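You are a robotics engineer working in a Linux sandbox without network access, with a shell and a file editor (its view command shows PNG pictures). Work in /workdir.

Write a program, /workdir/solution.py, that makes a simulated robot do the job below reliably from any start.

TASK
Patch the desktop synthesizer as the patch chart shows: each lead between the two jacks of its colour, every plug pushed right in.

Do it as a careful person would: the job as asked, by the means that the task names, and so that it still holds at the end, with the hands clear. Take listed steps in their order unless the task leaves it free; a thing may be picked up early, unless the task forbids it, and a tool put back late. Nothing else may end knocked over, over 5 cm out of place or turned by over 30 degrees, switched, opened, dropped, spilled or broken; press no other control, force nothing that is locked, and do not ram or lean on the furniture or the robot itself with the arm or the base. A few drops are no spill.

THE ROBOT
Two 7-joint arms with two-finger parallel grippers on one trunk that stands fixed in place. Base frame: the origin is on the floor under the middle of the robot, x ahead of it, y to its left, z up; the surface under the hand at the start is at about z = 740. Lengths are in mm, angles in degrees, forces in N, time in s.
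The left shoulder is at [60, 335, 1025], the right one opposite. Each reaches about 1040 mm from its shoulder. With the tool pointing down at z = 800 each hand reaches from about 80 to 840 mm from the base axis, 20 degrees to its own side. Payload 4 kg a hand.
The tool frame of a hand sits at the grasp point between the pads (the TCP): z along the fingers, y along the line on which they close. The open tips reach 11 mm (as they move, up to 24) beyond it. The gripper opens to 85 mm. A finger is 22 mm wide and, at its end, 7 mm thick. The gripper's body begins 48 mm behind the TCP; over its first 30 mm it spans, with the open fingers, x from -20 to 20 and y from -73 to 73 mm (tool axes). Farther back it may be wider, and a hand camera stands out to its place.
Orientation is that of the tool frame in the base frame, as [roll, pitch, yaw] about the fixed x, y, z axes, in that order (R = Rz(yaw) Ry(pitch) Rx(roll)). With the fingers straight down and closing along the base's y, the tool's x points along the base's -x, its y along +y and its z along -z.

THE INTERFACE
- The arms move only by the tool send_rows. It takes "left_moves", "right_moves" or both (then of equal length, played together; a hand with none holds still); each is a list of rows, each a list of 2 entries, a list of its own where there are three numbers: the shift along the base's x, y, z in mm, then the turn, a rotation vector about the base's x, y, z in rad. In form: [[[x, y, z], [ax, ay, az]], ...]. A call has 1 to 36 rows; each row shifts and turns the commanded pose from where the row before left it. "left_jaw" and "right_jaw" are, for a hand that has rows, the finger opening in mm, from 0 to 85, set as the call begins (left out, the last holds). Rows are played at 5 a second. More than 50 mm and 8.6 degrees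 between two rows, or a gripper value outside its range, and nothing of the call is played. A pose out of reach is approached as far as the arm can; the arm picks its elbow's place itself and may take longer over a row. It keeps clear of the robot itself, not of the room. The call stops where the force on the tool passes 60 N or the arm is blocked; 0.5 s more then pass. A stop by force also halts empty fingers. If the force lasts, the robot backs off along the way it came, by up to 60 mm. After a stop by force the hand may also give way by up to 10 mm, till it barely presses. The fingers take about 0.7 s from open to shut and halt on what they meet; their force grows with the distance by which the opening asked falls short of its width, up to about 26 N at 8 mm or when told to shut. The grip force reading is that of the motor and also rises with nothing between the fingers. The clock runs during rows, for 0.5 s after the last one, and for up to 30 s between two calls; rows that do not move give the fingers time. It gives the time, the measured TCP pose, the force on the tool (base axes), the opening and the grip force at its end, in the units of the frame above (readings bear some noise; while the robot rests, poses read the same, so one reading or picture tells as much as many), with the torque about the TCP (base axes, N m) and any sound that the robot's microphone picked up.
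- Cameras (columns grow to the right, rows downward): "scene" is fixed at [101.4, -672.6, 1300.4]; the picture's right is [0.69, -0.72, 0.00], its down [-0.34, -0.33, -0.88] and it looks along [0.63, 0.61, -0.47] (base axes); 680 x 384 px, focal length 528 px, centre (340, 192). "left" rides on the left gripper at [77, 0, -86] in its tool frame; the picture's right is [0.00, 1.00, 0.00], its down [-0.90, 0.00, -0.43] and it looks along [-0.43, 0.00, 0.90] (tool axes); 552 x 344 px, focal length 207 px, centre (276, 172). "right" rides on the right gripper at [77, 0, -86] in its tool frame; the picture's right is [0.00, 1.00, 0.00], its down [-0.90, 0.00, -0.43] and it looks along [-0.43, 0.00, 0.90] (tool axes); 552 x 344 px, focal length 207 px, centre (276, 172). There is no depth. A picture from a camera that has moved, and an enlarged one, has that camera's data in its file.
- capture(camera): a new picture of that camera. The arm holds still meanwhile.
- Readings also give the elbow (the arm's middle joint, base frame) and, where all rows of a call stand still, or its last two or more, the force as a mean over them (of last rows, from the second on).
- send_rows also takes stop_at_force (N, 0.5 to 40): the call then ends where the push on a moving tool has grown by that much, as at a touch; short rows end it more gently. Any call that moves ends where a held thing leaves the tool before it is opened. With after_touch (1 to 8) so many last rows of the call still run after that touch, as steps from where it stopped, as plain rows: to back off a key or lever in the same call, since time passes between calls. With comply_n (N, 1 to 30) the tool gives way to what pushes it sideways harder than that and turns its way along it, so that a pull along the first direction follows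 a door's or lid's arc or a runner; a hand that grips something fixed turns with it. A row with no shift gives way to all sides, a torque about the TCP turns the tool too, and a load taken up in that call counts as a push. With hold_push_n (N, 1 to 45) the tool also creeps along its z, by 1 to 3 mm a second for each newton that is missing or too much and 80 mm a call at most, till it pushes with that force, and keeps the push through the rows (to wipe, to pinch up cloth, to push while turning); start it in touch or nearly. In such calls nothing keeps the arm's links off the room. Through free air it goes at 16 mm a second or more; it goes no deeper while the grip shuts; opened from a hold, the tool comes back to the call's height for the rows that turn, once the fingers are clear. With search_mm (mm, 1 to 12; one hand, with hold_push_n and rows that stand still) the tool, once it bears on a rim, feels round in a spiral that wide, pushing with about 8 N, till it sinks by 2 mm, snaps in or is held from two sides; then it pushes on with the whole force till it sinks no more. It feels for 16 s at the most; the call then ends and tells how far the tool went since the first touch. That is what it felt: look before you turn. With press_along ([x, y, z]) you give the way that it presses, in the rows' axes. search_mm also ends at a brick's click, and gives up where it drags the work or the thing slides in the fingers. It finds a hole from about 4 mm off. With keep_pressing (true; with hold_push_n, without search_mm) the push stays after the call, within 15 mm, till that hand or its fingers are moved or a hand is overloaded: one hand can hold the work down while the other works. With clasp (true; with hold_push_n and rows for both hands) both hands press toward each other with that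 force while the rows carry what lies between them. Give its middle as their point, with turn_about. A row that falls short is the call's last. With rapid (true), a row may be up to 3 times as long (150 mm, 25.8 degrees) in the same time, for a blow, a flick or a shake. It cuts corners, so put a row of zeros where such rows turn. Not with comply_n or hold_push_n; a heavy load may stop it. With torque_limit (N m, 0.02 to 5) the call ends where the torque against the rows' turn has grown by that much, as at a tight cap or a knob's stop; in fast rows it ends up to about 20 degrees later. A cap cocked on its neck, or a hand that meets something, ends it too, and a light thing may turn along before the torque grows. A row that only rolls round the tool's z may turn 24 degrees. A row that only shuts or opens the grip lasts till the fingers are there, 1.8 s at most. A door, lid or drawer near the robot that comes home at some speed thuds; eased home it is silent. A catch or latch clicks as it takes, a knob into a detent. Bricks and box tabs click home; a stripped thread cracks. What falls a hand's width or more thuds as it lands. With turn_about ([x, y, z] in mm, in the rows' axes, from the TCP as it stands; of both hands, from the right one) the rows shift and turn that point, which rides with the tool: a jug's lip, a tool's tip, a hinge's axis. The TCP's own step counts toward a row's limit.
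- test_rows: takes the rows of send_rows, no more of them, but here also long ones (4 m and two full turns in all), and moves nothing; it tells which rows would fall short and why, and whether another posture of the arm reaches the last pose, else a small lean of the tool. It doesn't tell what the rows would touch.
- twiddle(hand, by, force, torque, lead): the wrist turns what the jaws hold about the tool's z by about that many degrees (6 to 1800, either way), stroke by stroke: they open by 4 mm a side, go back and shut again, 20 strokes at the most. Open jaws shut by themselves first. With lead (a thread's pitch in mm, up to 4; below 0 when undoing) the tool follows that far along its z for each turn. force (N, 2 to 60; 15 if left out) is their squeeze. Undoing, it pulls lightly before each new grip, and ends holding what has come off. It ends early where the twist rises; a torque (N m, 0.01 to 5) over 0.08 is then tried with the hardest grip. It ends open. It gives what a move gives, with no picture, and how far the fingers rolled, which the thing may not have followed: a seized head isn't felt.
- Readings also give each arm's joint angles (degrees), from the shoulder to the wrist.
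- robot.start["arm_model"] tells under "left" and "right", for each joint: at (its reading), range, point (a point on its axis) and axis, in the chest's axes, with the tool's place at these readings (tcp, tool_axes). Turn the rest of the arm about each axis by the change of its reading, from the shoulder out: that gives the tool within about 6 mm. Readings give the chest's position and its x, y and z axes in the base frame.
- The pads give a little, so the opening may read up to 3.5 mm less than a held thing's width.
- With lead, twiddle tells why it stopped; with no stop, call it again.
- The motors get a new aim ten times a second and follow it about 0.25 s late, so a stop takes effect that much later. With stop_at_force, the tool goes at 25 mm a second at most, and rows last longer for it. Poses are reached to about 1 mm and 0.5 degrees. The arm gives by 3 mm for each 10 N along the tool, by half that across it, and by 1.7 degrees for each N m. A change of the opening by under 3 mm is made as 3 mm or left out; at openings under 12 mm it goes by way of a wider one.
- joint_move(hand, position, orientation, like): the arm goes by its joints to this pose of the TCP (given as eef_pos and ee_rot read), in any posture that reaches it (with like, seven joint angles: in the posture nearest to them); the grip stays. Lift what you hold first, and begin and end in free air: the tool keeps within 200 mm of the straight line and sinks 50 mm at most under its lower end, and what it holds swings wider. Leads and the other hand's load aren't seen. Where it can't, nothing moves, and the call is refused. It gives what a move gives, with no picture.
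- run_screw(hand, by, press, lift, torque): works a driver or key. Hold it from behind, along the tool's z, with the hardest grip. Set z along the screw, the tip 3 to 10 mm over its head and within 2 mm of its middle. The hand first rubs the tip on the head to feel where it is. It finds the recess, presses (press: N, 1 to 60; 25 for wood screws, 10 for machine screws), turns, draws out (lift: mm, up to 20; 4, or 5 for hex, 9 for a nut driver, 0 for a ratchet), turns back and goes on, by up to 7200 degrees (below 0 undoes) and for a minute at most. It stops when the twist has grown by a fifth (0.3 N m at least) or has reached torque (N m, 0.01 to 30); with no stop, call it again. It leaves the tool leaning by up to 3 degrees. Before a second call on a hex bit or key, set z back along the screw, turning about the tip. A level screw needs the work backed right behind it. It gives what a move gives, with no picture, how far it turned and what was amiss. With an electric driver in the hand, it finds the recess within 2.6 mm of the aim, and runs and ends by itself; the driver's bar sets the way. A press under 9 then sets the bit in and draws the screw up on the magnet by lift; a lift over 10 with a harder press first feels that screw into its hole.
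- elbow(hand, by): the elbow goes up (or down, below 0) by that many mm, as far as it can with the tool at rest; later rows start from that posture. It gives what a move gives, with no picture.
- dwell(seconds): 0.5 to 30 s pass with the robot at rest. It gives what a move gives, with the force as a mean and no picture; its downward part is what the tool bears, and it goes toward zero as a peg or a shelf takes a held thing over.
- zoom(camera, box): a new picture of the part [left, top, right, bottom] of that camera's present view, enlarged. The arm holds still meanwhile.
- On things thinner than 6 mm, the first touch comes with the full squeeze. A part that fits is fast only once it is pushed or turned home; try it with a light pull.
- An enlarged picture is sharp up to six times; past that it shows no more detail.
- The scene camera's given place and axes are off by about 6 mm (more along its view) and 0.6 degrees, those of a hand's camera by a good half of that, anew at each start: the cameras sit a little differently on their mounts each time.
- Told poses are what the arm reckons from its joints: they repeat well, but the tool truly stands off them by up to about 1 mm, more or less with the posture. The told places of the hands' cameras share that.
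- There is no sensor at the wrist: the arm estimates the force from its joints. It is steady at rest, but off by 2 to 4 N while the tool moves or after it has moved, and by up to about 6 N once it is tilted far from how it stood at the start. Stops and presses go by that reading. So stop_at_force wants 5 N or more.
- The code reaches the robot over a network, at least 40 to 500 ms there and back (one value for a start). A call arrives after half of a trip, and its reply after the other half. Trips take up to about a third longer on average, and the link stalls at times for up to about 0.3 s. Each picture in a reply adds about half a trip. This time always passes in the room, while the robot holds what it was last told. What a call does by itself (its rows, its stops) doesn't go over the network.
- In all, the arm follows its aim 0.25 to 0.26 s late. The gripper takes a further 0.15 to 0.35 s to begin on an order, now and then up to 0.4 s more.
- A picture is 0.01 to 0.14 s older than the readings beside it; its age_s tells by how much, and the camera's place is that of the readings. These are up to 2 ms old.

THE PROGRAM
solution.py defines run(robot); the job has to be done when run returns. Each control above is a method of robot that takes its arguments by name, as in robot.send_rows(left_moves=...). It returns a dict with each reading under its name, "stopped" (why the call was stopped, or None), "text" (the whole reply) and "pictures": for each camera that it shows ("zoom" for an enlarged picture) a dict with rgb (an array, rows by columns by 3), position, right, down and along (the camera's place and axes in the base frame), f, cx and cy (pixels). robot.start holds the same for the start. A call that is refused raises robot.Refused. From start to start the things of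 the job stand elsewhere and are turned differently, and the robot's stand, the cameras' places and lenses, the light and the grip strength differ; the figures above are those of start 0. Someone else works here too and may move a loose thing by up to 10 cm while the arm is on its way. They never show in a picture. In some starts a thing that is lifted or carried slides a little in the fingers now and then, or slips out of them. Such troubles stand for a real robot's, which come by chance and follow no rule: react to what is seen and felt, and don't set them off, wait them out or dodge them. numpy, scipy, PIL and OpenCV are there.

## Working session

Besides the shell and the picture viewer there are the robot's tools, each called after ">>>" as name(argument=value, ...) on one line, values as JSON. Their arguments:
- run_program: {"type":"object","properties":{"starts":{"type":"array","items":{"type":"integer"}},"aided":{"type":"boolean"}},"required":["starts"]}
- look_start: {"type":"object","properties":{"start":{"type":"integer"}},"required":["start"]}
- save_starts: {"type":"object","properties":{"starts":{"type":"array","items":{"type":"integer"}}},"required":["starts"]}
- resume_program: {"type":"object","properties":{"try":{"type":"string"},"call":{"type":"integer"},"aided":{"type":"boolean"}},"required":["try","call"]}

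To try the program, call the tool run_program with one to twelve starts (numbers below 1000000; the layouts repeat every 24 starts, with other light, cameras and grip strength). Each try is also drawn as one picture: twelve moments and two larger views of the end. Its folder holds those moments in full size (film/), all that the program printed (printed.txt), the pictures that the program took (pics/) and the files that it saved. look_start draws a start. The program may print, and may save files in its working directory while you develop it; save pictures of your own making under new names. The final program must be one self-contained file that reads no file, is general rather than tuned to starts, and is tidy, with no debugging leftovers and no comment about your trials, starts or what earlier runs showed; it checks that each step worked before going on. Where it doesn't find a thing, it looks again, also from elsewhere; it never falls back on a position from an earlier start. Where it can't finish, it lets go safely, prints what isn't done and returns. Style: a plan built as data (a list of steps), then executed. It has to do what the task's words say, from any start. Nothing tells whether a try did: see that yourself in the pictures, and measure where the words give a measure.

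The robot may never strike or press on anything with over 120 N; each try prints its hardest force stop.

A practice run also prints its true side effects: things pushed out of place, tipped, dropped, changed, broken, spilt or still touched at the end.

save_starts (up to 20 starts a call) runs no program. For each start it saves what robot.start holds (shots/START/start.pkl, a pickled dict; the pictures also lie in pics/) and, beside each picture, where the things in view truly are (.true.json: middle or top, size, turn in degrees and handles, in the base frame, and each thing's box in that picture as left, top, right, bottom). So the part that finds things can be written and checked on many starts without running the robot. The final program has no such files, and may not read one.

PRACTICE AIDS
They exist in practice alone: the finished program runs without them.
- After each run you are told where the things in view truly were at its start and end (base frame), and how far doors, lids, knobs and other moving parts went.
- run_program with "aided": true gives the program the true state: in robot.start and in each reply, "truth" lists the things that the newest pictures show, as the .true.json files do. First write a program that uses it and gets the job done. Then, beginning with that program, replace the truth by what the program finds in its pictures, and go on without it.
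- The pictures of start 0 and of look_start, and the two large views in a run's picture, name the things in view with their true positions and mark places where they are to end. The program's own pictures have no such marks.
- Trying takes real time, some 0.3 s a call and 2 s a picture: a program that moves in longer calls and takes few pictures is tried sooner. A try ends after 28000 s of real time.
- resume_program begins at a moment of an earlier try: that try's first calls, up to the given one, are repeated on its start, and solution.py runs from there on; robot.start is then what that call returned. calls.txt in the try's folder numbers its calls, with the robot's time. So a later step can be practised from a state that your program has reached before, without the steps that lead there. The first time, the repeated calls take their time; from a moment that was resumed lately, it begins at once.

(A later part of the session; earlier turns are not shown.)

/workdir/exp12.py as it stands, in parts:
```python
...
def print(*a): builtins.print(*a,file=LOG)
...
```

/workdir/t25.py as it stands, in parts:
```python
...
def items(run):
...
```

>>> run_program(starts=[122,126,143,146,98,102,124,131,132,133,134,135], aided=true)

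```text
start 122: the program ran to its end; ended at 167 s after 67 calls; force stops 0; side effects: patch green a on the floor; patch green b on the floor; picture: runs/047_start122/film.png
truly, at the start (base frame, mm): red synth lead middle [651.0, -215.0, 756.0]; red patch plug middle [635.0, -106.0, 760.0], turned 180.0 degrees; red patch plug middle [673.0, -107.0, 760.0], turned -2.0 degrees; blue synth lead middle [748.0, 475.0, 756.0]; blue patch plug middle [726.0, 368.0, 760.0], turned 176.0 degrees; blue patch plug middle [764.0, 367.0, 760.0], turned 0.0 degrees; yellow synth lead middle [803.0, -219.0, 756.0]; yellow patch plug middle [787.0, -110.0, 760.0], turned 180.0 degrees; yellow patch plug middle [825.0, -112.0, 760.0], turned -3.0 degrees; green synth lead middle [596.0, 480.0, 756.0]; green patch plug middle [574.0, 372.0, 760.0], turned 176.0 degrees; green patch plug middle [612.0, 371.0, 760.0], turned 1.0 degrees; orange synth lead middle [824.0, 473.0, 756.0]; orange patch plug middle [802.0, 365.0, 760.0], turned 177.0 degrees; orange patch plug middle [840.0, 364.0, 760.0], turned 0.0 degrees; purple synth lead middle [727.0, -217.0, 756.0]
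truly, at the end (base frame, mm): red synth lead middle [645.0, -221.0, 756.0]; red patch plug middle [659.0, -116.0, 760.0], turned 86.0 degrees; red patch plug middle [674.0, -115.0, 760.0], turned 169.0 degrees; blue synth lead middle [767.0, 484.0, 759.0]; blue patch plug middle [701.0, 365.0, 761.0], turned 90.0 degrees; blue patch plug middle [898.0, 436.0, 749.0], turned 87.0 degrees; yellow synth lead middle [818.0, -230.0, 757.0]; yellow patch plug middle [805.0, -123.0, 761.0], turned -20.0 degrees; yellow patch plug middle [835.0, -121.0, 760.0], turned 171.0 degrees; green synth lead middle [450.0, 405.0, 609.0]; green patch plug middle [443.0, 384.0, 418.0], turned 73.0 degrees; green patch plug middle [534.0, 389.0, 754.0], turned 72.0 degrees; orange synth lead middle [820.0, 546.0, 754.0]; orange patch plug middle [779.0, 376.0, 761.0], turned 130.0 degrees; orange patch plug middle [946.0, 662.0, 746.0], turned -59.0 degrees; purple synth lead middle [729.0, -225.0, 756.0]

start 126: the program ran to its end; ended at 319 s after 129 calls; force stops 0; side effects: none; picture: runs/047_start126/film.png
truly, at the start (base frame, mm): red synth lead middle [661.0, -271.0, 756.0]; red patch plug middle [641.0, -163.0, 760.0], turned -178.0 degrees; red patch plug middle [679.0, -163.0, 760.0], turned 0.0 degrees; blue synth lead middle [731.0, 422.0, 756.0]; blue patch plug middle [713.0, 313.0, 760.0], turned 178.0 degrees; blue patch plug middle [751.0, 314.0, 760.0], turned 2.0 degrees; yellow synth lead middle [813.0, -270.0, 756.0]; yellow patch plug middle [793.0, -162.0, 760.0], turned -178.0 degrees; yellow patch plug middle [831.0, -162.0, 760.0], turned 0.0 degrees; green synth lead middle [579.0, 421.0, 756.0]; green patch plug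 middle [561.0, 312.0, 760.0], turned 178.0 degrees; green patch plug middle [599.0, 312.0, 760.0], turned 3.0 degrees; orange synth lead middle [807.0, 422.0, 756.0]; orange patch plug middle [789.0, 314.0, 760.0], turned 179.0 degrees; orange patch plug middle [827.0, 314.0, 760.0], turned 3.0 degrees; purple synth lead middle [737.0, -271.0, 756.0]
truly, at the end (base frame, mm): red synth lead middle [661.0, -271.0, 756.0]; red patch plug middle [641.0, -163.0, 760.0], turned -177.0 degrees; red patch plug middle [679.0, -163.0, 760.0], turned 0.0 degrees; blue synth lead middle [731.0, 422.0, 756.0]; blue patch plug middle [713.0, 313.0, 760.0], turned 180.0 degrees; blue patch plug middle [751.0, 314.0, 760.0], turned 1.0 degrees; yellow synth lead middle [813.0, -270.0, 756.0]; yellow patch plug middle [793.0, -162.0, 760.0], turned -177.0 degrees; yellow patch plug middle [831.0, -162.0, 760.0], turned 0.0 degrees; green synth lead middle [579.0, 421.0, 756.0]; green patch plug middle [561.0, 312.0, 760.0], turned 180.0 degrees; green patch plug middle [599.0, 312.0, 760.0], turned 1.0 degrees; orange synth lead middle [807.0, 422.0, 756.0]; orange patch plug middle [789.0, 314.0, 760.0], turned 180.0 degrees; orange patch plug middle [827.0, 314.0, 760.0], turned 2.0 degrees; purple synth lead middle [737.0, -271.0, 756.0]

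start 143: the program ran to its end; ended at 267 s after 107 calls; force stops 0; side effects: none; picture: runs/047_start143/film.png
truly, at the start (base frame, mm): red synth lead middle [664.0, -220.0, 756.0]; red patch plug middle [645.0, -111.0, 760.0], turned -179.0 degrees; red patch plug middle [683.0, -111.0, 760.0], turned -1.0 degrees; blue synth lead middle [741.0, 473.0, 756.0]; blue patch plug middle [722.0, 365.0, 760.0], turned 178.0 degrees; blue patch plug middle [759.0, 365.0, 760.0], turned 1.0 degrees; yellow synth lead middle [816.0, -220.0, 756.0]; yellow patch plug middle [797.0, -111.0, 760.0], turned -179.0 degrees; yellow patch plug middle [835.0, -111.0, 760.0], turned -1.0 degrees; green synth lead middle [589.0, 473.0, 756.0]; green patch plug middle [570.0, 365.0, 760.0], turned 177.0 degrees; green patch plug middle [607.0, 365.0, 760.0], turned 2.0 degrees; orange synth lead middle [817.0, 473.0, 756.0]; orange patch plug middle [798.0, 365.0, 760.0], turned 178.0 degrees; orange patch plug middle [835.0, 365.0, 760.0], turned 2.0 degrees; purple synth lead middle [740.0, -220.0, 756.0]
truly, at the end (base frame, mm): red synth lead middle [664.0, -220.0, 756.0]; red patch plug middle [645.0, -111.0, 760.0], turned -178.0 degrees; red patch plug middle [683.0, -111.0, 760.0], turned -1.0 degrees; blue synth lead middle [741.0, 473.0, 756.0]; blue patch plug middle [722.0, 365.0, 760.0], turned 179.0 degrees; blue patch plug middle [759.0, 365.0, 760.0], turned 1.0 degrees; yellow synth lead middle [816.0, -220.0, 756.0]; yellow patch plug middle [797.0, -111.0, 760.0], turned -178.0 degrees; yellow patch plug middle [835.0, -111.0, 760.0], turned -2.0 degrees; green synth lead middle [589.0, 473.0, 756.0]; green patch plug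 middle [570.0, 365.0, 760.0], turned 179.0 degrees; green patch plug middle [607.0, 365.0, 760.0], turned 1.0 degrees; orange synth lead middle [817.0, 473.0, 756.0]; orange patch plug middle [798.0, 365.0, 760.0], turned 179.0 degrees; orange patch plug middle [835.0, 365.0, 760.0], turned 1.0 degrees; purple synth lead middle [740.0, -220.0, 756.0]

start 146: the program ran to its end; ended at 301 s after 132 calls; force stops 0; side effects: none; picture: runs/047_start146/film.png
truly, at the start (base frame, mm): red synth lead middle [651.0, -215.0, 756.0]; red patch plug middle [635.0, -106.0, 760.0], turned 180.0 degrees; red patch plug middle [673.0, -107.0, 760.0], turned -2.0 degrees; blue synth lead middle [748.0, 475.0, 756.0]; blue patch plug middle [726.0, 368.0, 760.0], turned 176.0 degrees; blue patch plug middle [764.0, 367.0, 760.0], turned 0.0 degrees; yellow synth lead middle [803.0, -219.0, 756.0]; yellow patch plug middle [787.0, -110.0, 760.0], turned 180.0 degrees; yellow patch plug middle [825.0, -112.0, 760.0], turned -3.0 degrees; green synth lead middle [596.0, 480.0, 756.0]; green patch plug middle [574.0, 372.0, 760.0], turned 176.0 degrees; green patch plug middle [612.0, 371.0, 760.0], turned 1.0 degrees; orange synth lead middle [824.0, 473.0, 756.0]; orange patch plug middle [802.0, 365.0, 760.0], turned 177.0 degrees; orange patch plug middle [840.0, 364.0, 760.0], turned 0.0 degrees; purple synth lead middle [727.0, -217.0, 756.0]
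truly, at the end (base frame, mm): red synth lead middle [651.0, -215.0, 756.0]; red patch plug middle [635.0, -106.0, 760.0], turned -177.0 degrees; red patch plug middle [673.0, -107.0, 760.0], turned -2.0 degrees; blue synth lead middle [748.0, 475.0, 756.0]; blue patch plug middle [726.0, 368.0, 760.0], turned 177.0 degrees; blue patch plug middle [764.0, 367.0, 760.0], turned -1.0 degrees; yellow synth lead middle [803.0, -219.0, 756.0]; yellow patch plug middle [787.0, -110.0, 760.0], turned -179.0 degrees; yellow patch plug middle [825.0, -112.0, 760.0], turned -2.0 degrees; green synth lead middle [596.0, 480.0, 756.0]; green patch plug middle [574.0, 372.0, 760.0], turned 178.0 degrees; green patch plug middle [612.0, 371.0, 760.0], turned -1.0 degrees; orange synth lead middle [824.0, 473.0, 756.0]; orange patch plug middle [802.0, 365.0, 760.0], turned 178.0 degrees; orange patch plug middle [840.0, 364.0, 760.0], turned -1.0 degrees; purple synth lead middle [727.0, -217.0, 756.0]

start 98: the program ran to its end; ended at 313 s after 128 calls; force stops 0; side effects: none; picture: runs/047_start98/film.png
truly, at the start (base frame, mm): red synth lead middle [651.0, -215.0, 756.0]; red patch plug middle [635.0, -106.0, 760.0], turned 180.0 degrees; red patch plug middle [673.0, -107.0, 760.0], turned -2.0 degrees; blue synth lead middle [748.0, 475.0, 756.0]; blue patch plug middle [726.0, 368.0, 760.0], turned 176.0 degrees; blue patch plug middle [764.0, 367.0, 760.0], turned 0.0 degrees; yellow synth lead middle [803.0, -219.0, 756.0]; yellow patch plug middle [787.0, -110.0, 760.0], turned 180.0 degrees; green synth lead middle [596.0, 480.0, 756.0]; green patch plug middle [574.0, 372.0, 760.0], turned 176.0 degrees; green patch plug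 middle [612.0, 371.0, 760.0], turned 1.0 degrees; orange synth lead middle [824.0, 473.0, 756.0]; orange patch plug middle [802.0, 365.0, 760.0], turned 177.0 degrees; orange patch plug middle [840.0, 364.0, 760.0], turned 0.0 degrees; purple synth lead middle [727.0, -217.0, 756.0]; purple patch plug middle [711.0, -108.0, 760.0], turned 180.0 degrees
truly, at the end (base frame, mm): red synth lead middle [651.0, -215.0, 756.0]; red patch plug middle [635.0, -106.0, 760.0], turned 179.0 degrees; red patch plug middle [673.0, -107.0, 760.0], turned -2.0 degrees; blue synth lead middle [748.0, 475.0, 756.0]; blue patch plug middle [726.0, 368.0, 760.0], turned 178.0 degrees; blue patch plug middle [764.0, 367.0, 760.0], turned -1.0 degrees; yellow synth lead middle [803.0, -219.0, 756.0]; yellow patch plug middle [787.0, -110.0, 760.0], turned 179.0 degrees; yellow patch plug middle [825.0, -112.0, 760.0], turned -3.0 degrees; green synth lead middle [596.0, 480.0, 756.0]; green patch plug middle [574.0, 372.0, 760.0], turned 177.0 degrees; green patch plug middle [612.0, 371.0, 760.0], turned -1.0 degrees; orange synth lead middle [824.0, 473.0, 756.0]; orange patch plug middle [802.0, 365.0, 760.0], turned 178.0 degrees; orange patch plug middle [840.0, 364.0, 760.0], turned -1.0 degrees; purple synth lead middle [727.0, -217.0, 756.0]

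start 102: the program ran to its end; ended at 283 s after 124 calls; force stops 0; side effects: none; picture: runs/047_start102/film.png
truly, at the start (base frame, mm): red synth lead middle [661.0, -271.0, 756.0]; red patch plug middle [641.0, -163.0, 760.0], turned -178.0 degrees; red patch plug middle [679.0, -163.0, 760.0], turned 0.0 degrees; blue synth lead middle [731.0, 422.0, 756.0]; blue patch plug middle [713.0, 313.0, 760.0], turned 178.0 degrees; blue patch plug middle [751.0, 314.0, 760.0], turned 2.0 degrees; yellow synth lead middle [813.0, -270.0, 756.0]; yellow patch plug middle [793.0, -162.0, 760.0], turned -178.0 degrees; yellow patch plug middle [831.0, -162.0, 760.0], turned 0.0 degrees; green synth lead middle [579.0, 421.0, 756.0]; green patch plug middle [561.0, 312.0, 760.0], turned 178.0 degrees; green patch plug middle [599.0, 312.0, 760.0], turned 3.0 degrees; orange synth lead middle [807.0, 422.0, 756.0]; orange patch plug middle [789.0, 314.0, 760.0], turned 179.0 degrees; orange patch plug middle [827.0, 314.0, 760.0], turned 3.0 degrees; purple synth lead middle [737.0, -271.0, 756.0]
truly, at the end (base frame, mm): red synth lead middle [661.0, -271.0, 756.0]; red patch plug middle [641.0, -163.0, 760.0], turned -176.0 degrees; red patch plug middle [679.0, -163.0, 760.0], turned -1.0 degrees; blue synth lead middle [731.0, 422.0, 756.0]; blue patch plug middle [713.0, 313.0, 760.0], turned 180.0 degrees; blue patch plug middle [751.0, 314.0, 760.0], turned 1.0 degrees; yellow synth lead middle [813.0, -270.0, 756.0]; yellow patch plug middle [793.0, -162.0, 760.0], turned -177.0 degrees; yellow patch plug middle [831.0, -162.0, 760.0], turned -1.0 degrees; green synth lead middle [579.0, 420.0, 756.0]; green patch plug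 middle [561.0, 312.0, 760.0], turned 180.0 degrees; green patch plug middle [599.0, 312.0, 760.0], turned 1.0 degrees; orange synth lead middle [807.0, 422.0, 756.0]; orange patch plug middle [789.0, 314.0, 760.0], turned 180.0 degrees; orange patch plug middle [827.0, 314.0, 760.0], turned 1.0 degrees; purple synth lead middle [737.0, -271.0, 756.0]

start 124: the program ran to its end; ended at 299 s after 132 calls; force stops 0; side effects: none; picture: runs/047_start124/film.png
truly, at the start (base frame, mm): red synth lead middle [654.0, -217.0, 756.0]; red patch plug middle [636.0, -109.0, 760.0], turned -179.0 degrees; red patch plug middle [674.0, -109.0, 760.0], turned -1.0 degrees; blue synth lead middle [736.0, 474.0, 756.0]; blue patch plug middle [717.0, 366.0, 760.0], turned 177.0 degrees; blue patch plug middle [754.0, 366.0, 760.0], turned 1.0 degrees; yellow synth lead middle [806.0, -219.0, 756.0]; yellow patch plug middle [788.0, -110.0, 760.0], turned -179.0 degrees; yellow patch plug middle [826.0, -111.0, 760.0], turned -1.0 degrees; green synth lead middle [585.0, 476.0, 756.0]; green patch plug middle [565.0, 368.0, 760.0], turned 177.0 degrees; green patch plug middle [602.0, 367.0, 760.0], turned 2.0 degrees; orange synth lead middle [812.0, 474.0, 756.0]; orange patch plug middle [793.0, 366.0, 760.0], turned 178.0 degrees; orange patch plug middle [830.0, 365.0, 760.0], turned 1.0 degrees; purple synth lead middle [730.0, -218.0, 756.0]
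truly, at the end (base frame, mm): red synth lead middle [654.0, -217.0, 756.0]; red patch plug middle [636.0, -109.0, 760.0], turned -176.0 degrees; red patch plug middle [674.0, -109.0, 760.0], turned -1.0 degrees; blue synth lead middle [736.0, 474.0, 756.0]; blue patch plug middle [717.0, 366.0, 760.0], turned 179.0 degrees; blue patch plug middle [754.0, 366.0, 760.0], turned 0.0 degrees; yellow synth lead middle [806.0, -219.0, 756.0]; yellow patch plug middle [788.0, -110.0, 760.0], turned -179.0 degrees; yellow patch plug middle [826.0, -111.0, 760.0], turned -1.0 degrees; green synth lead middle [585.0, 476.0, 756.0]; green patch plug middle [565.0, 368.0, 760.0], turned 179.0 degrees; green patch plug middle [602.0, 367.0, 760.0], turned 0.0 degrees; orange synth lead middle [813.0, 474.0, 756.0]; orange patch plug middle [793.0, 366.0, 760.0], turned 178.0 degrees; orange patch plug middle [830.0, 365.0, 760.0], turned 0.0 degrees; purple synth lead middle [730.0, -218.0, 756.0]

start 131: the program ran to its end; ended at 324 s after 132 calls; force stops 0; side effects: none; picture: runs/047_start131/film.png
truly, at the start (base frame, mm): red synth lead middle [661.0, -314.0, 756.0]; red patch plug middle [638.0, -206.0, 760.0], turned -176.0 degrees; red patch plug middle [675.0, -205.0, 760.0], turned 1.0 degrees; blue synth lead middle [711.0, 381.0, 756.0]; blue patch plug middle [696.0, 273.0, 760.0], turned 180.0 degrees; blue patch plug middle [734.0, 274.0, 760.0], turned 4.0 degrees; yellow synth lead middle [812.0, -308.0, 756.0]; yellow patch plug middle [789.0, -200.0, 760.0], turned -177.0 degrees; yellow patch plug middle [827.0, -199.0, 760.0], turned 1.0 degrees; green synth lead middle [559.0, 376.0, 756.0]; green patch plug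 middle [544.0, 267.0, 760.0], turned 180.0 degrees; green patch plug middle [582.0, 268.0, 760.0], turned 5.0 degrees; orange synth lead middle [787.0, 384.0, 756.0]; orange patch plug middle [772.0, 275.0, 760.0], turned -179.0 degrees; orange patch plug middle [810.0, 277.0, 760.0], turned 4.0 degrees; purple synth lead middle [737.0, -311.0, 756.0]
truly, at the end (base frame, mm): red synth lead middle [661.0, -314.0, 756.0]; red patch plug middle [638.0, -206.0, 760.0], turned -175.0 degrees; red patch plug middle [675.0, -205.0, 760.0], turned 0.0 degrees; blue synth lead middle [711.0, 381.0, 756.0]; blue patch plug middle [696.0, 272.0, 760.0], turned -178.0 degrees; blue patch plug middle [734.0, 274.0, 760.0], turned 3.0 degrees; yellow synth lead middle [812.0, -308.0, 756.0]; yellow patch plug middle [789.0, -200.0, 760.0], turned -176.0 degrees; yellow patch plug middle [827.0, -199.0, 760.0], turned -1.0 degrees; green synth lead middle [559.0, 376.0, 756.0]; green patch plug middle [544.0, 267.0, 760.0], turned -179.0 degrees; green patch plug middle [582.0, 268.0, 760.0], turned 3.0 degrees; orange synth lead middle [787.0, 384.0, 756.0]; orange patch plug middle [772.0, 275.0, 760.0], turned -179.0 degrees; orange patch plug middle [810.0, 277.0, 760.0], turned 3.0 degrees; purple synth lead middle [737.0, -311.0, 756.0]

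start 132: the program ran to its end; ended at 258 s after 112 calls; force stops 0; side effects: none; picture: runs/047_start132/film.png
truly, at the start (base frame, mm): red synth lead middle [649.0, -312.0, 756.0]; red patch plug middle [629.0, -204.0, 760.0], turned -178.0 degrees; red patch plug middle [667.0, -204.0, 760.0], turned 0.0 degrees; blue synth lead middle [721.0, 381.0, 756.0]; blue patch plug middle [703.0, 272.0, 760.0], turned 178.0 degrees; blue patch plug middle [741.0, 272.0, 760.0], turned 2.0 degrees; yellow synth lead middle [801.0, -312.0, 756.0]; yellow patch plug middle [781.0, -204.0, 760.0], turned -178.0 degrees; yellow patch plug middle [819.0, -203.0, 760.0], turned -1.0 degrees; green synth lead middle [569.0, 380.0, 756.0]; green patch plug middle [551.0, 271.0, 760.0], turned 178.0 degrees; green patch plug middle [589.0, 272.0, 760.0], turned 3.0 degrees; orange synth lead middle [797.0, 381.0, 756.0]; orange patch plug middle [779.0, 273.0, 760.0], turned 179.0 degrees; orange patch plug middle [817.0, 273.0, 760.0], turned 2.0 degrees; purple synth lead middle [725.0, -312.0, 756.0]
truly, at the end (base frame, mm): red synth lead middle [649.0, -312.0, 756.0]; red patch plug middle [629.0, -204.0, 760.0], turned -177.0 degrees; red patch plug middle [667.0, -204.0, 760.0], turned -1.0 degrees; blue synth lead middle [721.0, 381.0, 756.0]; blue patch plug middle [703.0, 272.0, 760.0], turned 180.0 degrees; blue patch plug middle [741.0, 272.0, 760.0], turned 1.0 degrees; yellow synth lead middle [801.0, -312.0, 756.0]; yellow patch plug middle [781.0, -204.0, 760.0], turned -177.0 degrees; yellow patch plug middle [819.0, -203.0, 760.0], turned -1.0 degrees; green synth lead middle [569.0, 380.0, 756.0]; green patch plug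 middle [551.0, 272.0, 760.0], turned 180.0 degrees; green patch plug middle [589.0, 272.0, 760.0], turned 1.0 degrees; orange synth lead middle [797.0, 381.0, 756.0]; orange patch plug middle [779.0, 272.0, 760.0], turned 180.0 degrees; orange patch plug middle [817.0, 273.0, 760.0], turned 1.0 degrees; purple synth lead middle [725.0, -312.0, 756.0]

start 133: the program ran to its end; ended at 285 s after 124 calls; force stops 0; side effects: none; picture: runs/047_start133/film.png
truly, at the start (base frame, mm): red synth lead middle [663.0, -334.0, 756.0]; red patch plug middle [642.0, -226.0, 760.0], turned -178.0 degrees; red patch plug middle [680.0, -226.0, 760.0], turned 0.0 degrees; blue synth lead middle [727.0, 360.0, 756.0]; blue patch plug middle [710.0, 251.0, 760.0], turned 179.0 degrees; blue patch plug middle [748.0, 252.0, 760.0], turned 2.0 degrees; yellow synth lead middle [815.0, -332.0, 756.0]; yellow patch plug middle [794.0, -224.0, 760.0], turned -178.0 degrees; yellow patch plug middle [832.0, -223.0, 760.0], turned 0.0 degrees; green synth lead middle [575.0, 357.0, 756.0]; green patch plug middle [558.0, 249.0, 760.0], turned 178.0 degrees; green patch plug middle [596.0, 249.0, 760.0], turned 3.0 degrees; orange synth lead middle [803.0, 361.0, 756.0]; orange patch plug middle [786.0, 252.0, 760.0], turned 179.0 degrees; orange patch plug middle [824.0, 253.0, 760.0], turned 3.0 degrees; purple synth lead middle [739.0, -333.0, 756.0]
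truly, at the end (base frame, mm): red synth lead middle [663.0, -334.0, 756.0]; red patch plug middle [642.0, -226.0, 760.0], turned -178.0 degrees; red patch plug middle [680.0, -226.0, 760.0], turned -2.0 degrees; blue synth lead middle [727.0, 360.0, 756.0]; blue patch plug middle [710.0, 251.0, 760.0], turned -179.0 degrees; blue patch plug middle [748.0, 252.0, 760.0], turned 3.0 degrees; yellow synth lead middle [815.0, -332.0, 756.0]; yellow patch plug middle [794.0, -224.0, 760.0], turned -177.0 degrees; yellow patch plug middle [832.0, -223.0, 760.0], turned 0.0 degrees; green synth lead middle [575.0, 357.0, 756.0]; green patch plug middle [558.0, 249.0, 760.0], turned 180.0 degrees; green patch plug middle [596.0, 249.0, 760.0], turned 15.0 degrees; orange synth lead middle [803.0, 361.0, 756.0]; orange patch plug middle [786.0, 252.0, 760.0], turned -180.0 degrees; orange patch plug middle [824.0, 253.0, 760.0], turned 2.0 degrees; purple synth lead middle [739.0, -333.0, 756.0]

start 134: the program ran to its end; ended at 292 s after 124 calls; force stops 0; side effects: none; picture: runs/047_start134/film.png
truly, at the start (base frame, mm): red synth lead middle [644.0, -331.0, 756.0]; red patch plug middle [624.0, -223.0, 760.0], turned -178.0 degrees; red patch plug middle [662.0, -223.0, 760.0], turned 0.0 degrees; blue synth lead middle [713.0, 362.0, 756.0]; blue patch plug middle [695.0, 254.0, 760.0], turned 178.0 degrees; blue patch plug middle [733.0, 254.0, 760.0], turned 2.0 degrees; yellow synth lead middle [796.0, -330.0, 756.0]; yellow patch plug middle [776.0, -222.0, 760.0], turned -178.0 degrees; yellow patch plug middle [814.0, -221.0, 760.0], turned 0.0 degrees; green synth lead middle [561.0, 361.0, 756.0]; green patch plug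 middle [543.0, 252.0, 760.0], turned 178.0 degrees; green patch plug middle [581.0, 252.0, 760.0], turned 3.0 degrees; orange synth lead middle [789.0, 363.0, 756.0]; orange patch plug middle [771.0, 254.0, 760.0], turned 179.0 degrees; orange patch plug middle [809.0, 255.0, 760.0], turned 3.0 degrees; purple synth lead middle [720.0, -331.0, 756.0]
truly, at the end (base frame, mm): red synth lead middle [644.0, -331.0, 756.0]; red patch plug middle [624.0, -223.0, 760.0], turned -178.0 degrees; red patch plug middle [662.0, -223.0, 760.0], turned 0.0 degrees; blue synth lead middle [713.0, 362.0, 756.0]; blue patch plug middle [695.0, 254.0, 760.0], turned 180.0 degrees; blue patch plug middle [733.0, 254.0, 760.0], turned 1.0 degrees; yellow synth lead middle [796.0, -330.0, 756.0]; yellow patch plug middle [776.0, -222.0, 760.0], turned -179.0 degrees; yellow patch plug middle [814.0, -221.0, 760.0], turned 0.0 degrees; green synth lead middle [561.0, 361.0, 756.0]; green patch plug middle [543.0, 252.0, 760.0], turned 180.0 degrees; green patch plug middle [581.0, 252.0, 760.0], turned 1.0 degrees; orange synth lead middle [789.0, 363.0, 756.0]; orange patch plug middle [771.0, 254.0, 760.0], turned 180.0 degrees; orange patch plug middle [809.0, 255.0, 760.0], turned 1.0 degrees; purple synth lead middle [720.0, -331.0, 756.0]

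start 135: the program ran to its end; ended at 285 s after 112 calls; force stops 0; side effects: none; picture: runs/047_start135/film.png
truly, at the start (base frame, mm): red synth lead middle [660.0, -329.0, 756.0]; red patch plug middle [638.0, -221.0, 760.0], turned -177.0 degrees; red patch plug middle [676.0, -220.0, 760.0], turned 1.0 degrees; blue synth lead middle [715.0, 366.0, 756.0]; blue patch plug middle [699.0, 257.0, 760.0], turned 179.0 degrees; blue patch plug middle [737.0, 258.0, 760.0], turned 3.0 degrees; yellow synth lead middle [812.0, -324.0, 756.0]; yellow patch plug middle [790.0, -217.0, 760.0], turned -177.0 degrees; yellow patch plug middle [828.0, -216.0, 760.0], turned 1.0 degrees; green synth lead middle [563.0, 361.0, 756.0]; green patch plug middle [547.0, 252.0, 760.0], turned 179.0 degrees; green patch plug middle [585.0, 253.0, 760.0], turned 4.0 degrees; orange synth lead middle [791.0, 368.0, 756.0]; orange patch plug middle [775.0, 259.0, 760.0], turned -180.0 degrees; orange patch plug middle [813.0, 260.0, 760.0], turned 4.0 degrees; purple synth lead middle [736.0, -327.0, 756.0]
truly, at the end (base frame, mm): red synth lead middle [660.0, -329.0, 756.0]; red patch plug middle [638.0, -221.0, 760.0], turned -175.0 degrees; red patch plug middle [676.0, -220.0, 760.0], turned 1.0 degrees; blue synth lead middle [715.0, 366.0, 756.0]; blue patch plug middle [699.0, 257.0, 760.0], turned -179.0 degrees; blue patch plug middle [737.0, 258.0, 760.0], turned 2.0 degrees; yellow synth lead middle [812.0, -324.0, 756.0]; yellow patch plug middle [790.0, -217.0, 760.0], turned -176.0 degrees; yellow patch plug middle [828.0, -216.0, 760.0], turned 0.0 degrees; green synth lead middle [563.0, 361.0, 756.0]; green patch plug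 middle [547.0, 252.0, 760.0], turned -179.0 degrees; green patch plug middle [585.0, 253.0, 760.0], turned 2.0 degrees; orange synth lead middle [791.0, 368.0, 756.0]; orange patch plug middle [775.0, 259.0, 760.0], turned -179.0 degrees; orange patch plug middle [813.0, 260.0, 760.0], turned 2.0 degrees; purple synth lead middle [736.0, -327.0, 756.0]
```

```bash
cd /workdir; for s in 122 124 126 131 143 132 146 133 98 134 102 135; do echo "== $s $(grep SUMMARY runs/047_start$s/log.txt | cut -c1-60) $(grep -E '^W [0-9]' runs/047_start$s/log.txt | sed -E 's/^W [0-9]+ (\[[^]]*\]).*/\1/' | awk 'NR%5==1' | tr -d ' \n' | tr '.' ' ')"; done; grep -E "^W [0-9]" runs/047_start122/log.txt | tail -8 | sed -E "s/\('(..)', [-0-9]+, [-0-9]+, 760, /(\1 /g" | cut -c1-330; tail -22 runs/047_start122/log.txt | grep -v "^W" | cut -c1-170
```

```text
== 122 SUMMARY V 1 [4. 0. 0.] EVENT 22 [('bl', 702, 361, 760), ('bl [-9 2 20 ][-9 1 21 ][-8 2 23 ]
== 124 SUMMARY V 1 [4. 0. 0.] END 48 real 607 [-7 5 22 ][-4 4 24 ][-7 4 22 ][-5 4 22 ][-8 2 23 ]
== 126 SUMMARY V 2 [-4.  0.  0.] END 47 real 604 [3 1 17 ][4 -1 17 ][4 -1 16 ][6 1 16 ][4 1 16 ]
== 131 SUMMARY V 2 [-4.  0.  0.] END 48 real 605 [4 1 17 ][5 2 16 ][2 2 18 ][5 1 16 ][2 0 18 ]
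== 143 SUMMARY V 3 [9. 0. 0.] END 38 real 606 [-12 2 22 ][-12 2 23 ][-13 0 22 ][-12 0 20 ]
== 132 SUMMARY V 3 [9. 0. 0.] END 40 real 601 [-11 2 21 ][-11 2 22 ][-11 2 23 ][-11 1 20 ][-11 2 20 ]
== 146 SUMMARY V 4 [-9.  0.  0.] END 48 real 611 [8 -1 18 ][8 -1 17 ][7 -2 16 ][7 -0 16 ][8 -1 16 ]
== 133 SUMMARY V 4 [-9.  0.  0.] END 45 real 601 [8 -1 16 ][6 -1 16 ][7 -1 15 ][9 -0 15 ][6 -0 14 ]
== 98 SUMMARY V 5 [0. 9. 0.] END 46 real 607 [-2 -8 18 ][-3 -7 22 ][-2 -10 16 ][-2 -8 18 ][-2 -9 19 ]
== 134 SUMMARY V 5 [0. 9. 0.] END 45 real 607 [2 -8 18 ][0 -9 15 ][1 -9 15 ][1 -12 16 ][-0 -9 16 ]
== 102 SUMMARY V 6 [ 0. -9.  0.] END 45 real 605 [-2 10 20 ][-2 10 19 ][-2 9 18 ][-2 8 20 ][-2 11 18 ]
== 135 SUMMARY V 6 [ 0. -9.  0.] END 40 real 608 [-3 9 21 ][-3 10 21 ][-2 10 21 ][-4 10 21 ][-2 11 20 ]
W 8 [-10.   3.  23.] [(bl 177.0), (bl -1.0), (gr 177.0), (gr -1.0), (or 178.0), (or -1.0), (re -8.0), (re -2.0), (ye -12.0), (ye -2.0)]
W 10 [-9.  1. 21.] [(bl 175.0), (bl -1.0), (gr 177.0), (gr -1.0), (or 178.0), (or -1.0), (re -24.0), (re -2.0), (ye -140.0), (ye -2.0)]
W 12 [-11.   2.  21.] [(bl 169.0), (bl -1.0), (gr 176.0), (gr -1.0), (or 178.0), (or -1.0), (re -179.0), (re -3.0), (ye -179.0), (ye -3.0)]
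W 14 [-10.   2.  24.] [(bl 176.0), (bl -1.0), (gr 175.0), (gr -1.0), (or 178.0), (or -1.0), (re -180.0), (re -3.0), (ye -179.0), (ye -3.0)]
W 16 [-10.   2.  22.] [(bl 166.0), (bl -1.0), (gr 176.0), (gr -1.0), (or 177.0), (or -1.0), (re -180.0), (re -3.0), (ye -179.0), (ye -3.0)]
W 18 [-7.  3. 22.] [(bl 6.0), (bl -1.0), (gr 174.0), (gr -1.0), (or 177.0), (or -1.0), (re -179.0), (re -3.0), (ye -179.0), (ye -3.0)]
W 20 [-8.  2. 23.] [(bl 1.0), (bl -1.0), (gr 138.0), (gr -1.0), (or 177.0), (or -1.0), (re -179.0), (re -3.0), (ye -179.0), (ye -3.0)]
W 22 [-10.   2.  22.] [(bl 169.0), ('bl', 895, 442, 750, 89.0), ('gr', 514, 498, 517, 39.0), ('gr', 572, 361, 761, 33.0), ('or', 781, 371, 762, 134.0), ('or', 959, 645, 747, -78.0), (re -11.0), ('re', 665, -113, 761, 151.0), ('ye', 809, -121, 761, -61.0), (ye -33.0)]
   t 120.3 R 244.5 l [669.4, 275.8, 832.1] [179.9, 9.9, 159.8] F [-2.4, -0.4, -0.8] w 0.0 q [-18, 54, -42, 78, 40, 53, 169]
   t 125.2 R 255.0 l [669.3, 274.6, 824.0] [179.8, 9.9, 159.7] F [-9.6, 0.9, 21.9] w 0.0 q [-17, 54, -42, 78, 40, 52, 168]
   t 126.7 R 257.9 l [670.1, 274.9, 832.1] [180.0, 9.9, 159.8] F [-0.7, 0.2, -0.1] w 0.0 q [-18, 54, -42, 78, 40, 53, 169]
   t 132.0 R 269.8 l [668.6, 274.9, 824.1] [179.8, 9.9, 159.7] F [-8.0, 1.4, 21.3] w 0.0 q [-18, 54, -42, 78, 40, 52, 168]
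   t 133.4 R 273.1 l [669.7, 275.2, 832.3] [180.0, 9.9, 159.8] F [0.5, 0.2, 0.5] w 0.0 q [-18, 54, -42, 78, 40, 53, 169]
   t 138.2 R 281.0 l [668.8, 275.2, 824.0] [179.8, 9.9, 159.7] F [-7.4, 1.5, 21.7] w 0.0 q [-18, 54, -42, 78, 40, 52, 168]
   t 139.7 R 284.3 l [669.7, 275.3, 831.7] [180.0, 9.9, 159.8] F [0.5, -0.6, -0.2] w 0.0 q [-18, 54, -42, 78, 40, 53, 169]
   t 145.1 R 294.1 l [668.5, 274.9, 823.8] [179.8, 9.7, 159.7] F [-9.8, 0.6, 21.9] w 0.0 q [-17, 54, -42, 78, 40, 52, 168]
   t 146.6 R 296.9 l [669.5, 274.7, 832.2] [-180.0, 10.0, 159.8] F [0.1, -1.2, 0.8] w 0.0 q [-18, 54, -42, 78, 40, 53, 169]
   t 151.4 R 305.7 l [668.7, 275.3, 824.2] [179.8, 9.7, 159.7] F [-8.3, 0.3, 22.9] w 0.0 q [-18, 54, -42, 78, 40, 52, 169]
   t 152.8 R 309.6 l [669.9, 275.6, 832.8] [180.0, 9.9, 159.8] F [-0.5, -1.0, -0.5] w 0.0 q [-18, 54, -43, 78, 40, 53, 169]
   t 158.3 R 319.8 l [668.6, 274.7, 823.9] [179.8, 9.9, 159.7] F [-8.9, 0.7, 23.8] w 0.0 q [-18, 54, -42, 78, 41, 52, 168]
   t 159.7 R 326.2 l [669.8, 275.1, 831.3] [180.0, 9.9, 159.8] F [0.1, 0.1, -0.8] w 0.0 q [-18, 54, -43, 78, 40, 53, 169]
   t 164.7 R 353.9 l [668.0, 274.8, 824.1] [179.8, 9.8, 159.7] F [-10.6, 0.9, 22.1] w 0.0 q [-18, 54, -42, 78, 41, 52, 168]
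   t 166.1 R 365.8 l [669.7, 275.1, 832.2] [180.0, 9.9, 159.8] F [0.2, -1.3, -1.6] w 0.0 q [-18, 54, -43, 78, 40, 53, 169]
SAY EVENT 22 [('bl', 702, 361, 760), ('bl', 895, 442, 750), ('gr', 514, 498, 517), ('gr', 572, 361, 761), ('or', 781, 371, 762), ('or', 959, 645, 747), ('re', 649, -114, 
SAY END 22
SUMMARY V 1 [4. 0. 0.] EVENT 22 [('bl', 702, 361, 760), ('bl', 895, 442, 750), ('gr', 514, 498, 517), ('gr', 572, 361, 761), ('or', 781, 371, 762), ('or', 959, 645, 747),
```

```bash
cd /workdir; cat e13.py | cut -c1-220; echo ------; cat e12.py | cut -c1-220 | tail -32
```

```text
def twitch(job): pass
def run(robot):
    job = Job(Counted(robot)); arms = job.arms
    execute(job, SURVEY)
    key = {122:'A',124:'B',126:'C',128:'A',131:'B',132:'C',133:'B',134:'B',135:'C',143:'A',146:'B',96:'C'}
    variant = min(CENTRES, key=lambda s: np.linalg.norm(np.subtract(CENTRES[s], np.r_[robot.start['left_eef_pos'], robot.start['right_eef_pos']])))
    variant = key[variant]; say(variant)
    scene = View(robot.start['pictures']['scene'], None, None, np.zeros(9))
    boxes = []
    for side in (1, -1):
        px = scene.project([job.near_synth(x, y * side, -40) for x in (-140, 150) for y in (225, 330)])
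        boxes.append([int(v) for v in (*np.clip(px.min(0) - 4, 0, [670, 374]), *np.clip(px.max(0) + 4, 10, [680, 384]))])
    known = {}
    def watch(tag):
        s = ''; n = 0
        for box in boxes:
            for t in robot.zoom(camera='scene', box=box)['truth']:
                c = t['name'].split()[0]
                if 'plug' not in t['name'] or c not in job.lying: continue
                n += 1
                p = np.array(t['centre']); old = known.setdefault(c, [])
                near = min(range(len(old)), key=lambda k: np.linalg.norm(old[k] - p), default=None)
                if len(old) < 2 and (near is None or np.linalg.norm(old[near] - p) > 25): old.append(p); continue
                d = np.linalg.norm(old[near] - p)
                if d > 1.8: s += f' {c[:2]}{near}:{d:.0f}'; old[near] = p
                if d > 15: job.lying.pop(c, None)
        note('W', tag, n, s)
        if s: say(tag, s)
    execute(job, job.steps_for('yellow')[:3])
    h, jack = 'left', 4
    job.go({h: [job.over(h, jack, o) for o in (100 * UP, 10 * UP)], 'right': [job.over('right', jack, np.array([0, -190, z]), UPRIGHT) for z in (150., 90.)]}, 36)
    watch('ready')
    if not job.find_hole(h, jack): return
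    way = 0.28 * unit((SHOULDER[h] - job.jacks[jack]) * [1, 1, 0]) - UP
    def seat():
        arms.snapped = False
        job.push(h, jack, 0.28); arms.grip(h, LOOSE); job.plugged[jack] = 0; job.regrip(h, jack)
    seat()
    count = 0; fresh = True; rng = np.random.default_rng(1)
    def deep():
        arms.grip(h, LOOSE); arms.move({h: [job.over(h, jack, -(PIN + 7) * UP, UPRIGHT)]}, 5, 1); arms.grip(h, 0)
    sink = 7 if variant == 'C' else 0
    if sink: deep()
    for k in range(400):
        if variant == 'A':
            arms.move({h: [job.over(h, jack, 4 * UP)]}, 6, 1)
            rows = []
            for _ in range(3):
                off = np.r_[rng.uniform(-0.7, 0.7, 2), 0]
                rows += [off] + [-4 * UP] * 4 + [0 * UP] * 2 + [4 * UP] * 4 + [-off]
            arms.shift(h, rows); count += 3
            if k % 3 == 2: watch(f'{k}/{count}')
        else:
            if fresh: arms.move({h: [job.over(h, jack, -(2 + sink) * UP)]}, 6, 1); fresh = False
            arms.snapped = False; travel = 21; z = arms.pose(h)[0][2] - 5.5
            arms.shift(h, [-UP * 5.5] + [way * 3] * 7)
            if not arms.snapped: arms.shift(h, [way * 2] * 2); travel += 4
            count += arms.snapped
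            if arms.snapped and k % 6 != 5:
                arms.shift(h, [-way * travel / 3] * 3 + [UP * 5.5])
                continue
            arms.shift(h, [(-travel * way - (z - arms.pose(h)[0][2] - 1) * UP) / 3] * 3); fresh = True
            if not arms.snapped:
                say('x'); arms.grip(h, LOOSE); job.plugged[jack] = AT_DETENT; job.regrip(h, jack); seat()
                if sink: deep()
            elif sink: deep()
            else: arms.grip(h, LOOSE); job.plugged[jack] = 0; job.regrip(h, jack)
            watch(f'{k}/{count}')
        if time.time() - _T0 > 1900: break
    watch('last')
    say('END', k, count)
    finish()
CENTRES={122: [460, 286, 1101, 447, -108, 1092], 124: [407, 213, 1104, 421, -182, 1078], 126: [509, 195, 1049, 427, -172, 1106], 128: [489, 362, 1028, 528, -130, 1015], 131: [445, 124, 1072, 497, -219, 1060], 132: [440, 
------
                if d > 15: job.lying.pop(c, None)
        note('W', tag, n, s)
        if s: say(tag, s)
    execute(job, job.steps_for('yellow')[:3])
    h, jack = 'left', 4
    job.go({h: [job.over(h, jack, o) for o in (100 * UP, 10 * UP)], 'right': [job.over('right', jack, np.array([0, -190, z]), UPRIGHT) for z in (150., 90.)]}, 36)
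    watch('ready')
    if not job.find_hole(h, jack): return
    way = 0.28 * unit((SHOULDER[h] - job.jacks[jack]) * [1, 1, 0]) - UP
    def seat():
        arms.snapped = False
        job.push(h, jack, 0.28); arms.grip(h, LOOSE); job.plugged[jack] = 0; job.regrip(h, jack)
    seat()
    count = 0
    for k in range(48):
        if variant == 'C':
            arms.shift(h, ([way * 4.5] * 3 + [0 * UP] + [-way * 4.5] * 3 + [0 * UP]) * 4); count += 4
        else:
            arms.move({h: [job.over(h, jack, -2 * UP)]}, 4, 1)
            if variant == 'A':
                arms.shift(h, ([-UP * 5.5, way * 2.5, way * 2.5, 0 * UP, -way * 2.5, -way * 2.5, UP * 5.5, 0 * UP]) * 4); count += 4
            else:
                arms.shift(h, ([-UP * 5.5] + [way * 5.25] * 4 + [0 * UP] + [-way * 7] * 2 + [UP * 4.2 - 7 / 3 * (way + UP)] * 3 + [0 * UP]) * 3)
                count += arms.reading['text'].count('snap')
                if k % 3 == 2:
                    if not job.find_hole(h, jack): break
                    seat(); count += 1
        if k % 2: watch(f'{k}/{count}')
        if time.time() - _T0 > 2100: break
    say('END', k, count)
    finish()
CENTRES={122: [460, 286, 1101, 447, -108, 1092], 124: [407, 213, 1104, 421, -182, 1078], 126: [509, 195, 1049, 427, -172, 1106], 128: [489, 362, 1028, 528, -130, 1015], 131: [445, 124, 1072, 497, -219, 1060], 132: [440, 
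```

```bash
cd /workdir; grep -E "^W [0-9]" runs/047_start122/log.txt | head -5 | sed -E "s/\('(..)', [-0-9]+, [-0-9]+, 760, /(\1 /g" | cut -c1-230; for s in 122 124 143 133; do echo == $s; grep -E "^   t" runs/047_start$s/log.txt | awk '{ if (NR>8 && ($2-t)>4) printf "%.1f ", ($4-r)/($2-t); t=$2; r=$4 }' | cut -c1-300; echo; done
```

```text
W 0 [-9.  2. 20.] [(bl 177.0), (bl -1.0), (gr 178.0), (gr -1.0), (or 178.0), (or -1.0), (re -179.0), (re -2.0), (ye -180.0), (ye -3.0)]
W 2 [-9.  2. 23.] [(bl 177.0), (bl -1.0), (gr 177.0), (gr -1.0), (or 177.0), (or -1.0), (re -177.0), (re -2.0), (ye -178.0), (ye -2.0)]
W 4 [-10.   1.  21.] [(bl 177.0), (bl -1.0), (gr 177.0), (gr -1.0), (or 177.0), (or -1.0), (re -169.0), (re -2.0), (ye -175.0), (ye -2.0)]
W 6 [-10.   2.  23.] [(bl 177.0), (bl -1.0), (gr 177.0), (gr -1.0), (or 177.0), (or -1.0), (re -20.0), (re -2.0), (ye -130.0), (ye -2.0)]
W 8 [-10.   3.  23.] [(bl 177.0), (bl -1.0), (gr 177.0), (gr -1.0), (or 178.0), (or -1.0), (re -8.0), (re -2.0), (ye -12.0), (ye -2.0)]
== 122
2.4 2.2 2.0 1.9 1.9 1.6 1.9 1.4 1.8 1.7 2.4 2.4 2.3 2.3 2.5 2.1 2.2 1.6 1.8 1.8 1.9 5.5 

== 124
3.0 2.3 2.6 2.2 1.9 1.7 1.8 1.9 1.9 1.4 1.5 2.0 2.0 2.4 2.4 2.2 2.4 1.7 2.1 2.0 2.2 1.6 2.2 1.7 1.9 1.9 2.1 2.2 2.0 1.9 1.8 1.8 1.9 1.9 1.9 1.8 1.9 1.4 2.5 2.2 2.1 2.1 2.3 2.0 2.4 2.0 2.3 2.1 

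== 143
2.9 2.5 2.2 2.1 2.2 2.0 1.9 2.3 2.3 1.9 2.8 2.4 2.5 2.3 2.4 2.2 2.3 2.1 2.2 2.1 2.3 2.3 1.9 2.0 1.8 2.1 2.2 2.0 2.3 2.7 2.7 2.5 2.4 2.4 2.7 2.4 2.4 2.4 

== 133
2.4 2.8 2.0 1.7 2.0 1.6 2.1 1.8 2.1 1.8 2.5 2.1 2.7 2.6 2.8 2.8 2.7 2.4 2.4 1.9 2.0 2.0 1.8 2.0 1.9 1.7 2.0 2.0 2.2 2.1 2.1 2.1 2.3 2.1 2.5 2.1 2.3 1.8 2.0 2.0 2.1 1.8 1.8 1.9 1.8 
```

```bash
cd /workdir; ls runs/047_start122/pics | head -40 | tr '\n' ' '; python3 - <<'EOF'
import cv2,glob
f=sorted(glob.glob('runs/047_start122/pics/*scene.png'))
a=cv2.imread(f[1]); b=cv2.imread(f[-1])
import numpy as np
cv2.imwrite('v/a.png',np.vstack([cv2.resize(a,None,fx=1.5,fy=1.5),cv2.resize(b,None,fx=1.5,fy=1.5)]))
EOF
```

```text
000_left.json 000_left.png 000_right.json 000_right.png 000_scene.json 000_scene.png 002_left.json 002_left.png 003_right.json 003_right.png 007_scene.json 007_scene.png 015_scene.json 015_scene.png 022_scene.json 022_scene.png 029_scene.json 029_scene.png 036_scene.json 036_scene.png 043_scene.json 043_scene.png 050_scene.json 050_scene.png 057_scene.json 057_scene.png 064_scene.json 064_scene.png 071_scene.json 071_scene.png 077_scene.json 077_scene.png 083_scene.json 083_scene.png 089_scene.json 089_scene.png 
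```

View /workdir/v/a.png

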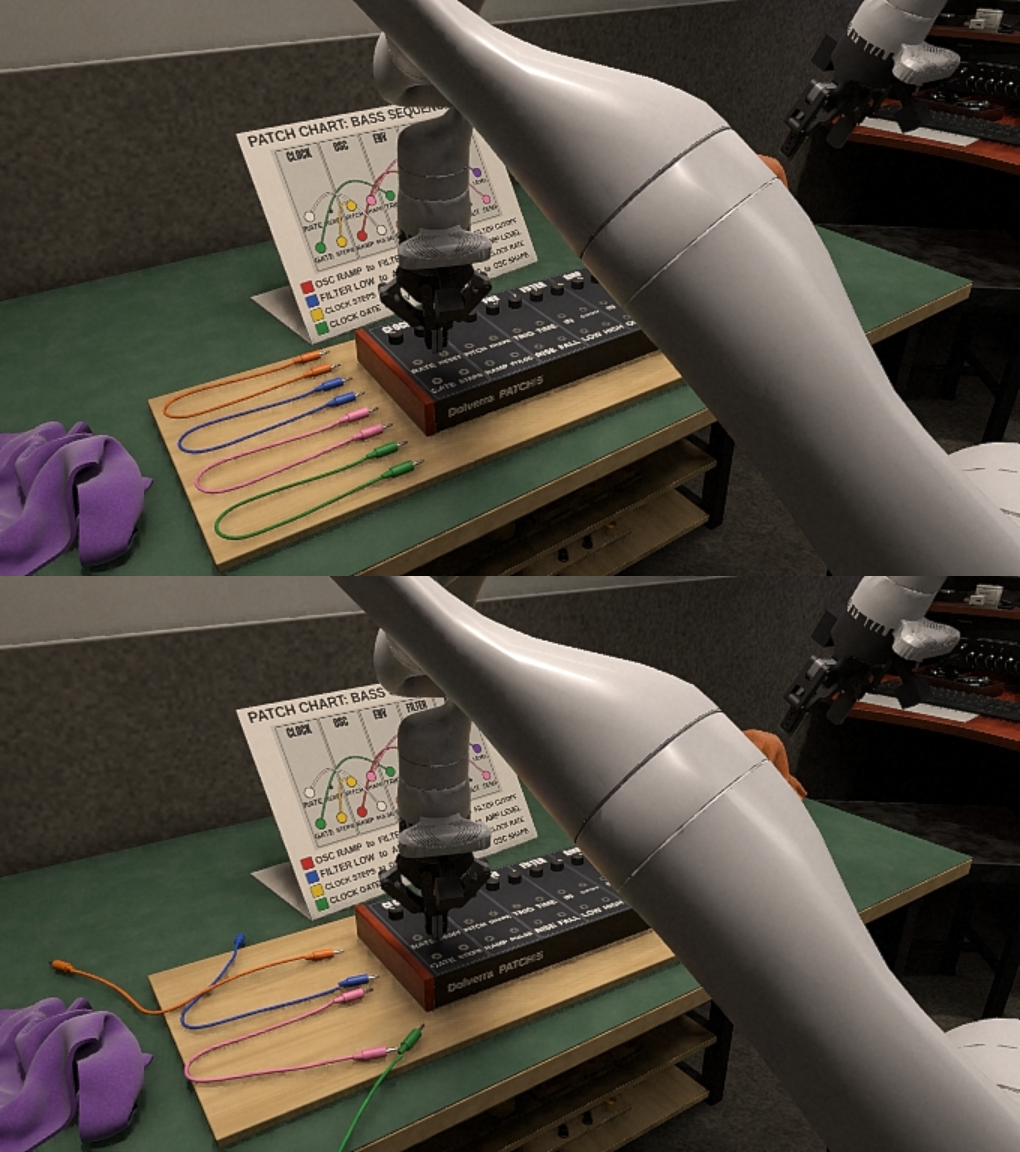

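```bash
cd /workdir; cat > t36.py <<'EOF'
import cv2,glob,sys,numpy as np
np.set_printoptions(precision=2,suppress=True,linewidth=200)
def shift(a,b,box):
    x0,y0,x1,y1=box
    A=a[y0:y1,x0:x1].astype(np.float32);B=b[y0:y1,x0:x1].astype(np.float32)
    W=np.eye(2,3,dtype=np.float32)
    try: cv2.findTransformECC(A,B,W,cv2.MOTION_TRANSLATION,(3,100,1e-6),None,3)
    except Exception: return np.array([np.nan]*2)
    return W[:,2]
f=sorted(glob.glob(f'runs/{sys.argv[1]}/pics/*scene.png'))[1:]
ims=[cv2.imread(p,0) for p in f]
boxes=dict(synth=(280,255,400,292),corner=(130,365,175,384),farcorner=(92,258,112,276),chart=(160,85,240,200),green=(250,288,285,320),orange=(195,230,225,255))
for p,im in zip(f,ims):
    print(p[-13:-10],*[f'{k} {shift(ims[0],im,b)}' for k,b in boxes.items()])
EOF
python3 t36.py 047_start122
```

```text
007 synth [ 0. -0.] corner [ 0. -0.] farcorner [-0. -0.] chart [0. 0.] green [ 0. -0.] orange [ 0. -0.]
015 synth [-0.01 -0.01] corner [-0.02 -0.04] farcorner [ 0.02 -0.02] chart [-0.01  0.  ] green [-0.01 -0.01] orange [ 0.03 -0.02]
022 synth [-0.06 -0.01] corner [ 0.01 -0.03] farcorner [-0.   -0.01] chart [-0. -0.] green [-0.05 -0.02] orange [ 0.03 -0.01]
029 synth [-0.08 -0.04] corner [-0.03 -0.02] farcorner [-0.    0.02] chart [-0. -0.] green [-0.05 -0.03] orange [-0.03 -0.02]
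036 synth [-0.16 -0.05] corner [-0.01 -0.05] farcorner [ 0.   -0.05] chart [-0. -0.] green [-0.04 -0.03] orange [-0.03 -0.03]
043 synth [-0.2  -0.05] corner [-0.01 -0.09] farcorner [ 0.01 -0.09] chart [-0. -0.] green [-0.08 -0.  ] orange [-0.01 -0.02]
050 synth [-0.22 -0.06] corner [-0.03 -0.07] farcorner [-0.02 -0.06] chart [-0.  0.] green [-0.08 -0.03] orange [-0.01 -0.01]
057 synth [-0.26 -0.07] corner [-0.07 -0.1 ] farcorner [ 0.04 -0.09] chart [-0. -0.] green [-0.1  -0.01] orange [-0.03 -0.02]
064 synth [-0.29 -0.08] corner [-0.04 -0.13] farcorner [ 0.  -0.1] chart [-0. -0.] green [-0.08 -0.06] orange [-0.03 -0.03]
071 synth [-0.34 -0.09] corner [-0.05 -0.14] farcorner [ 0.02 -0.14] chart [-0.01 -0.  ] green [-0.14 -0.03] orange [-0.07 -0.  ]
077 synth [-0.35 -0.1 ] corner [-0.09 -0.14] farcorner [ 0.01 -0.15] chart [-0.02 -0.01] green [-0.15 -0.08] orange [-0.06 -0.01]
083 synth [-0.37 -0.11] corner [-0.11 -0.13] farcorner [-0.03 -0.12] chart [-0. -0.] green [-0.15 -0.06] orange [-0.07 -0.  ]
089 synth [-0.3  -0.19] corner [ 0.01 -0.19] farcorner [ 0.22 -0.09] chart [-0.  0.] green [ 6.23 -1.69] orange [nan nan]
```

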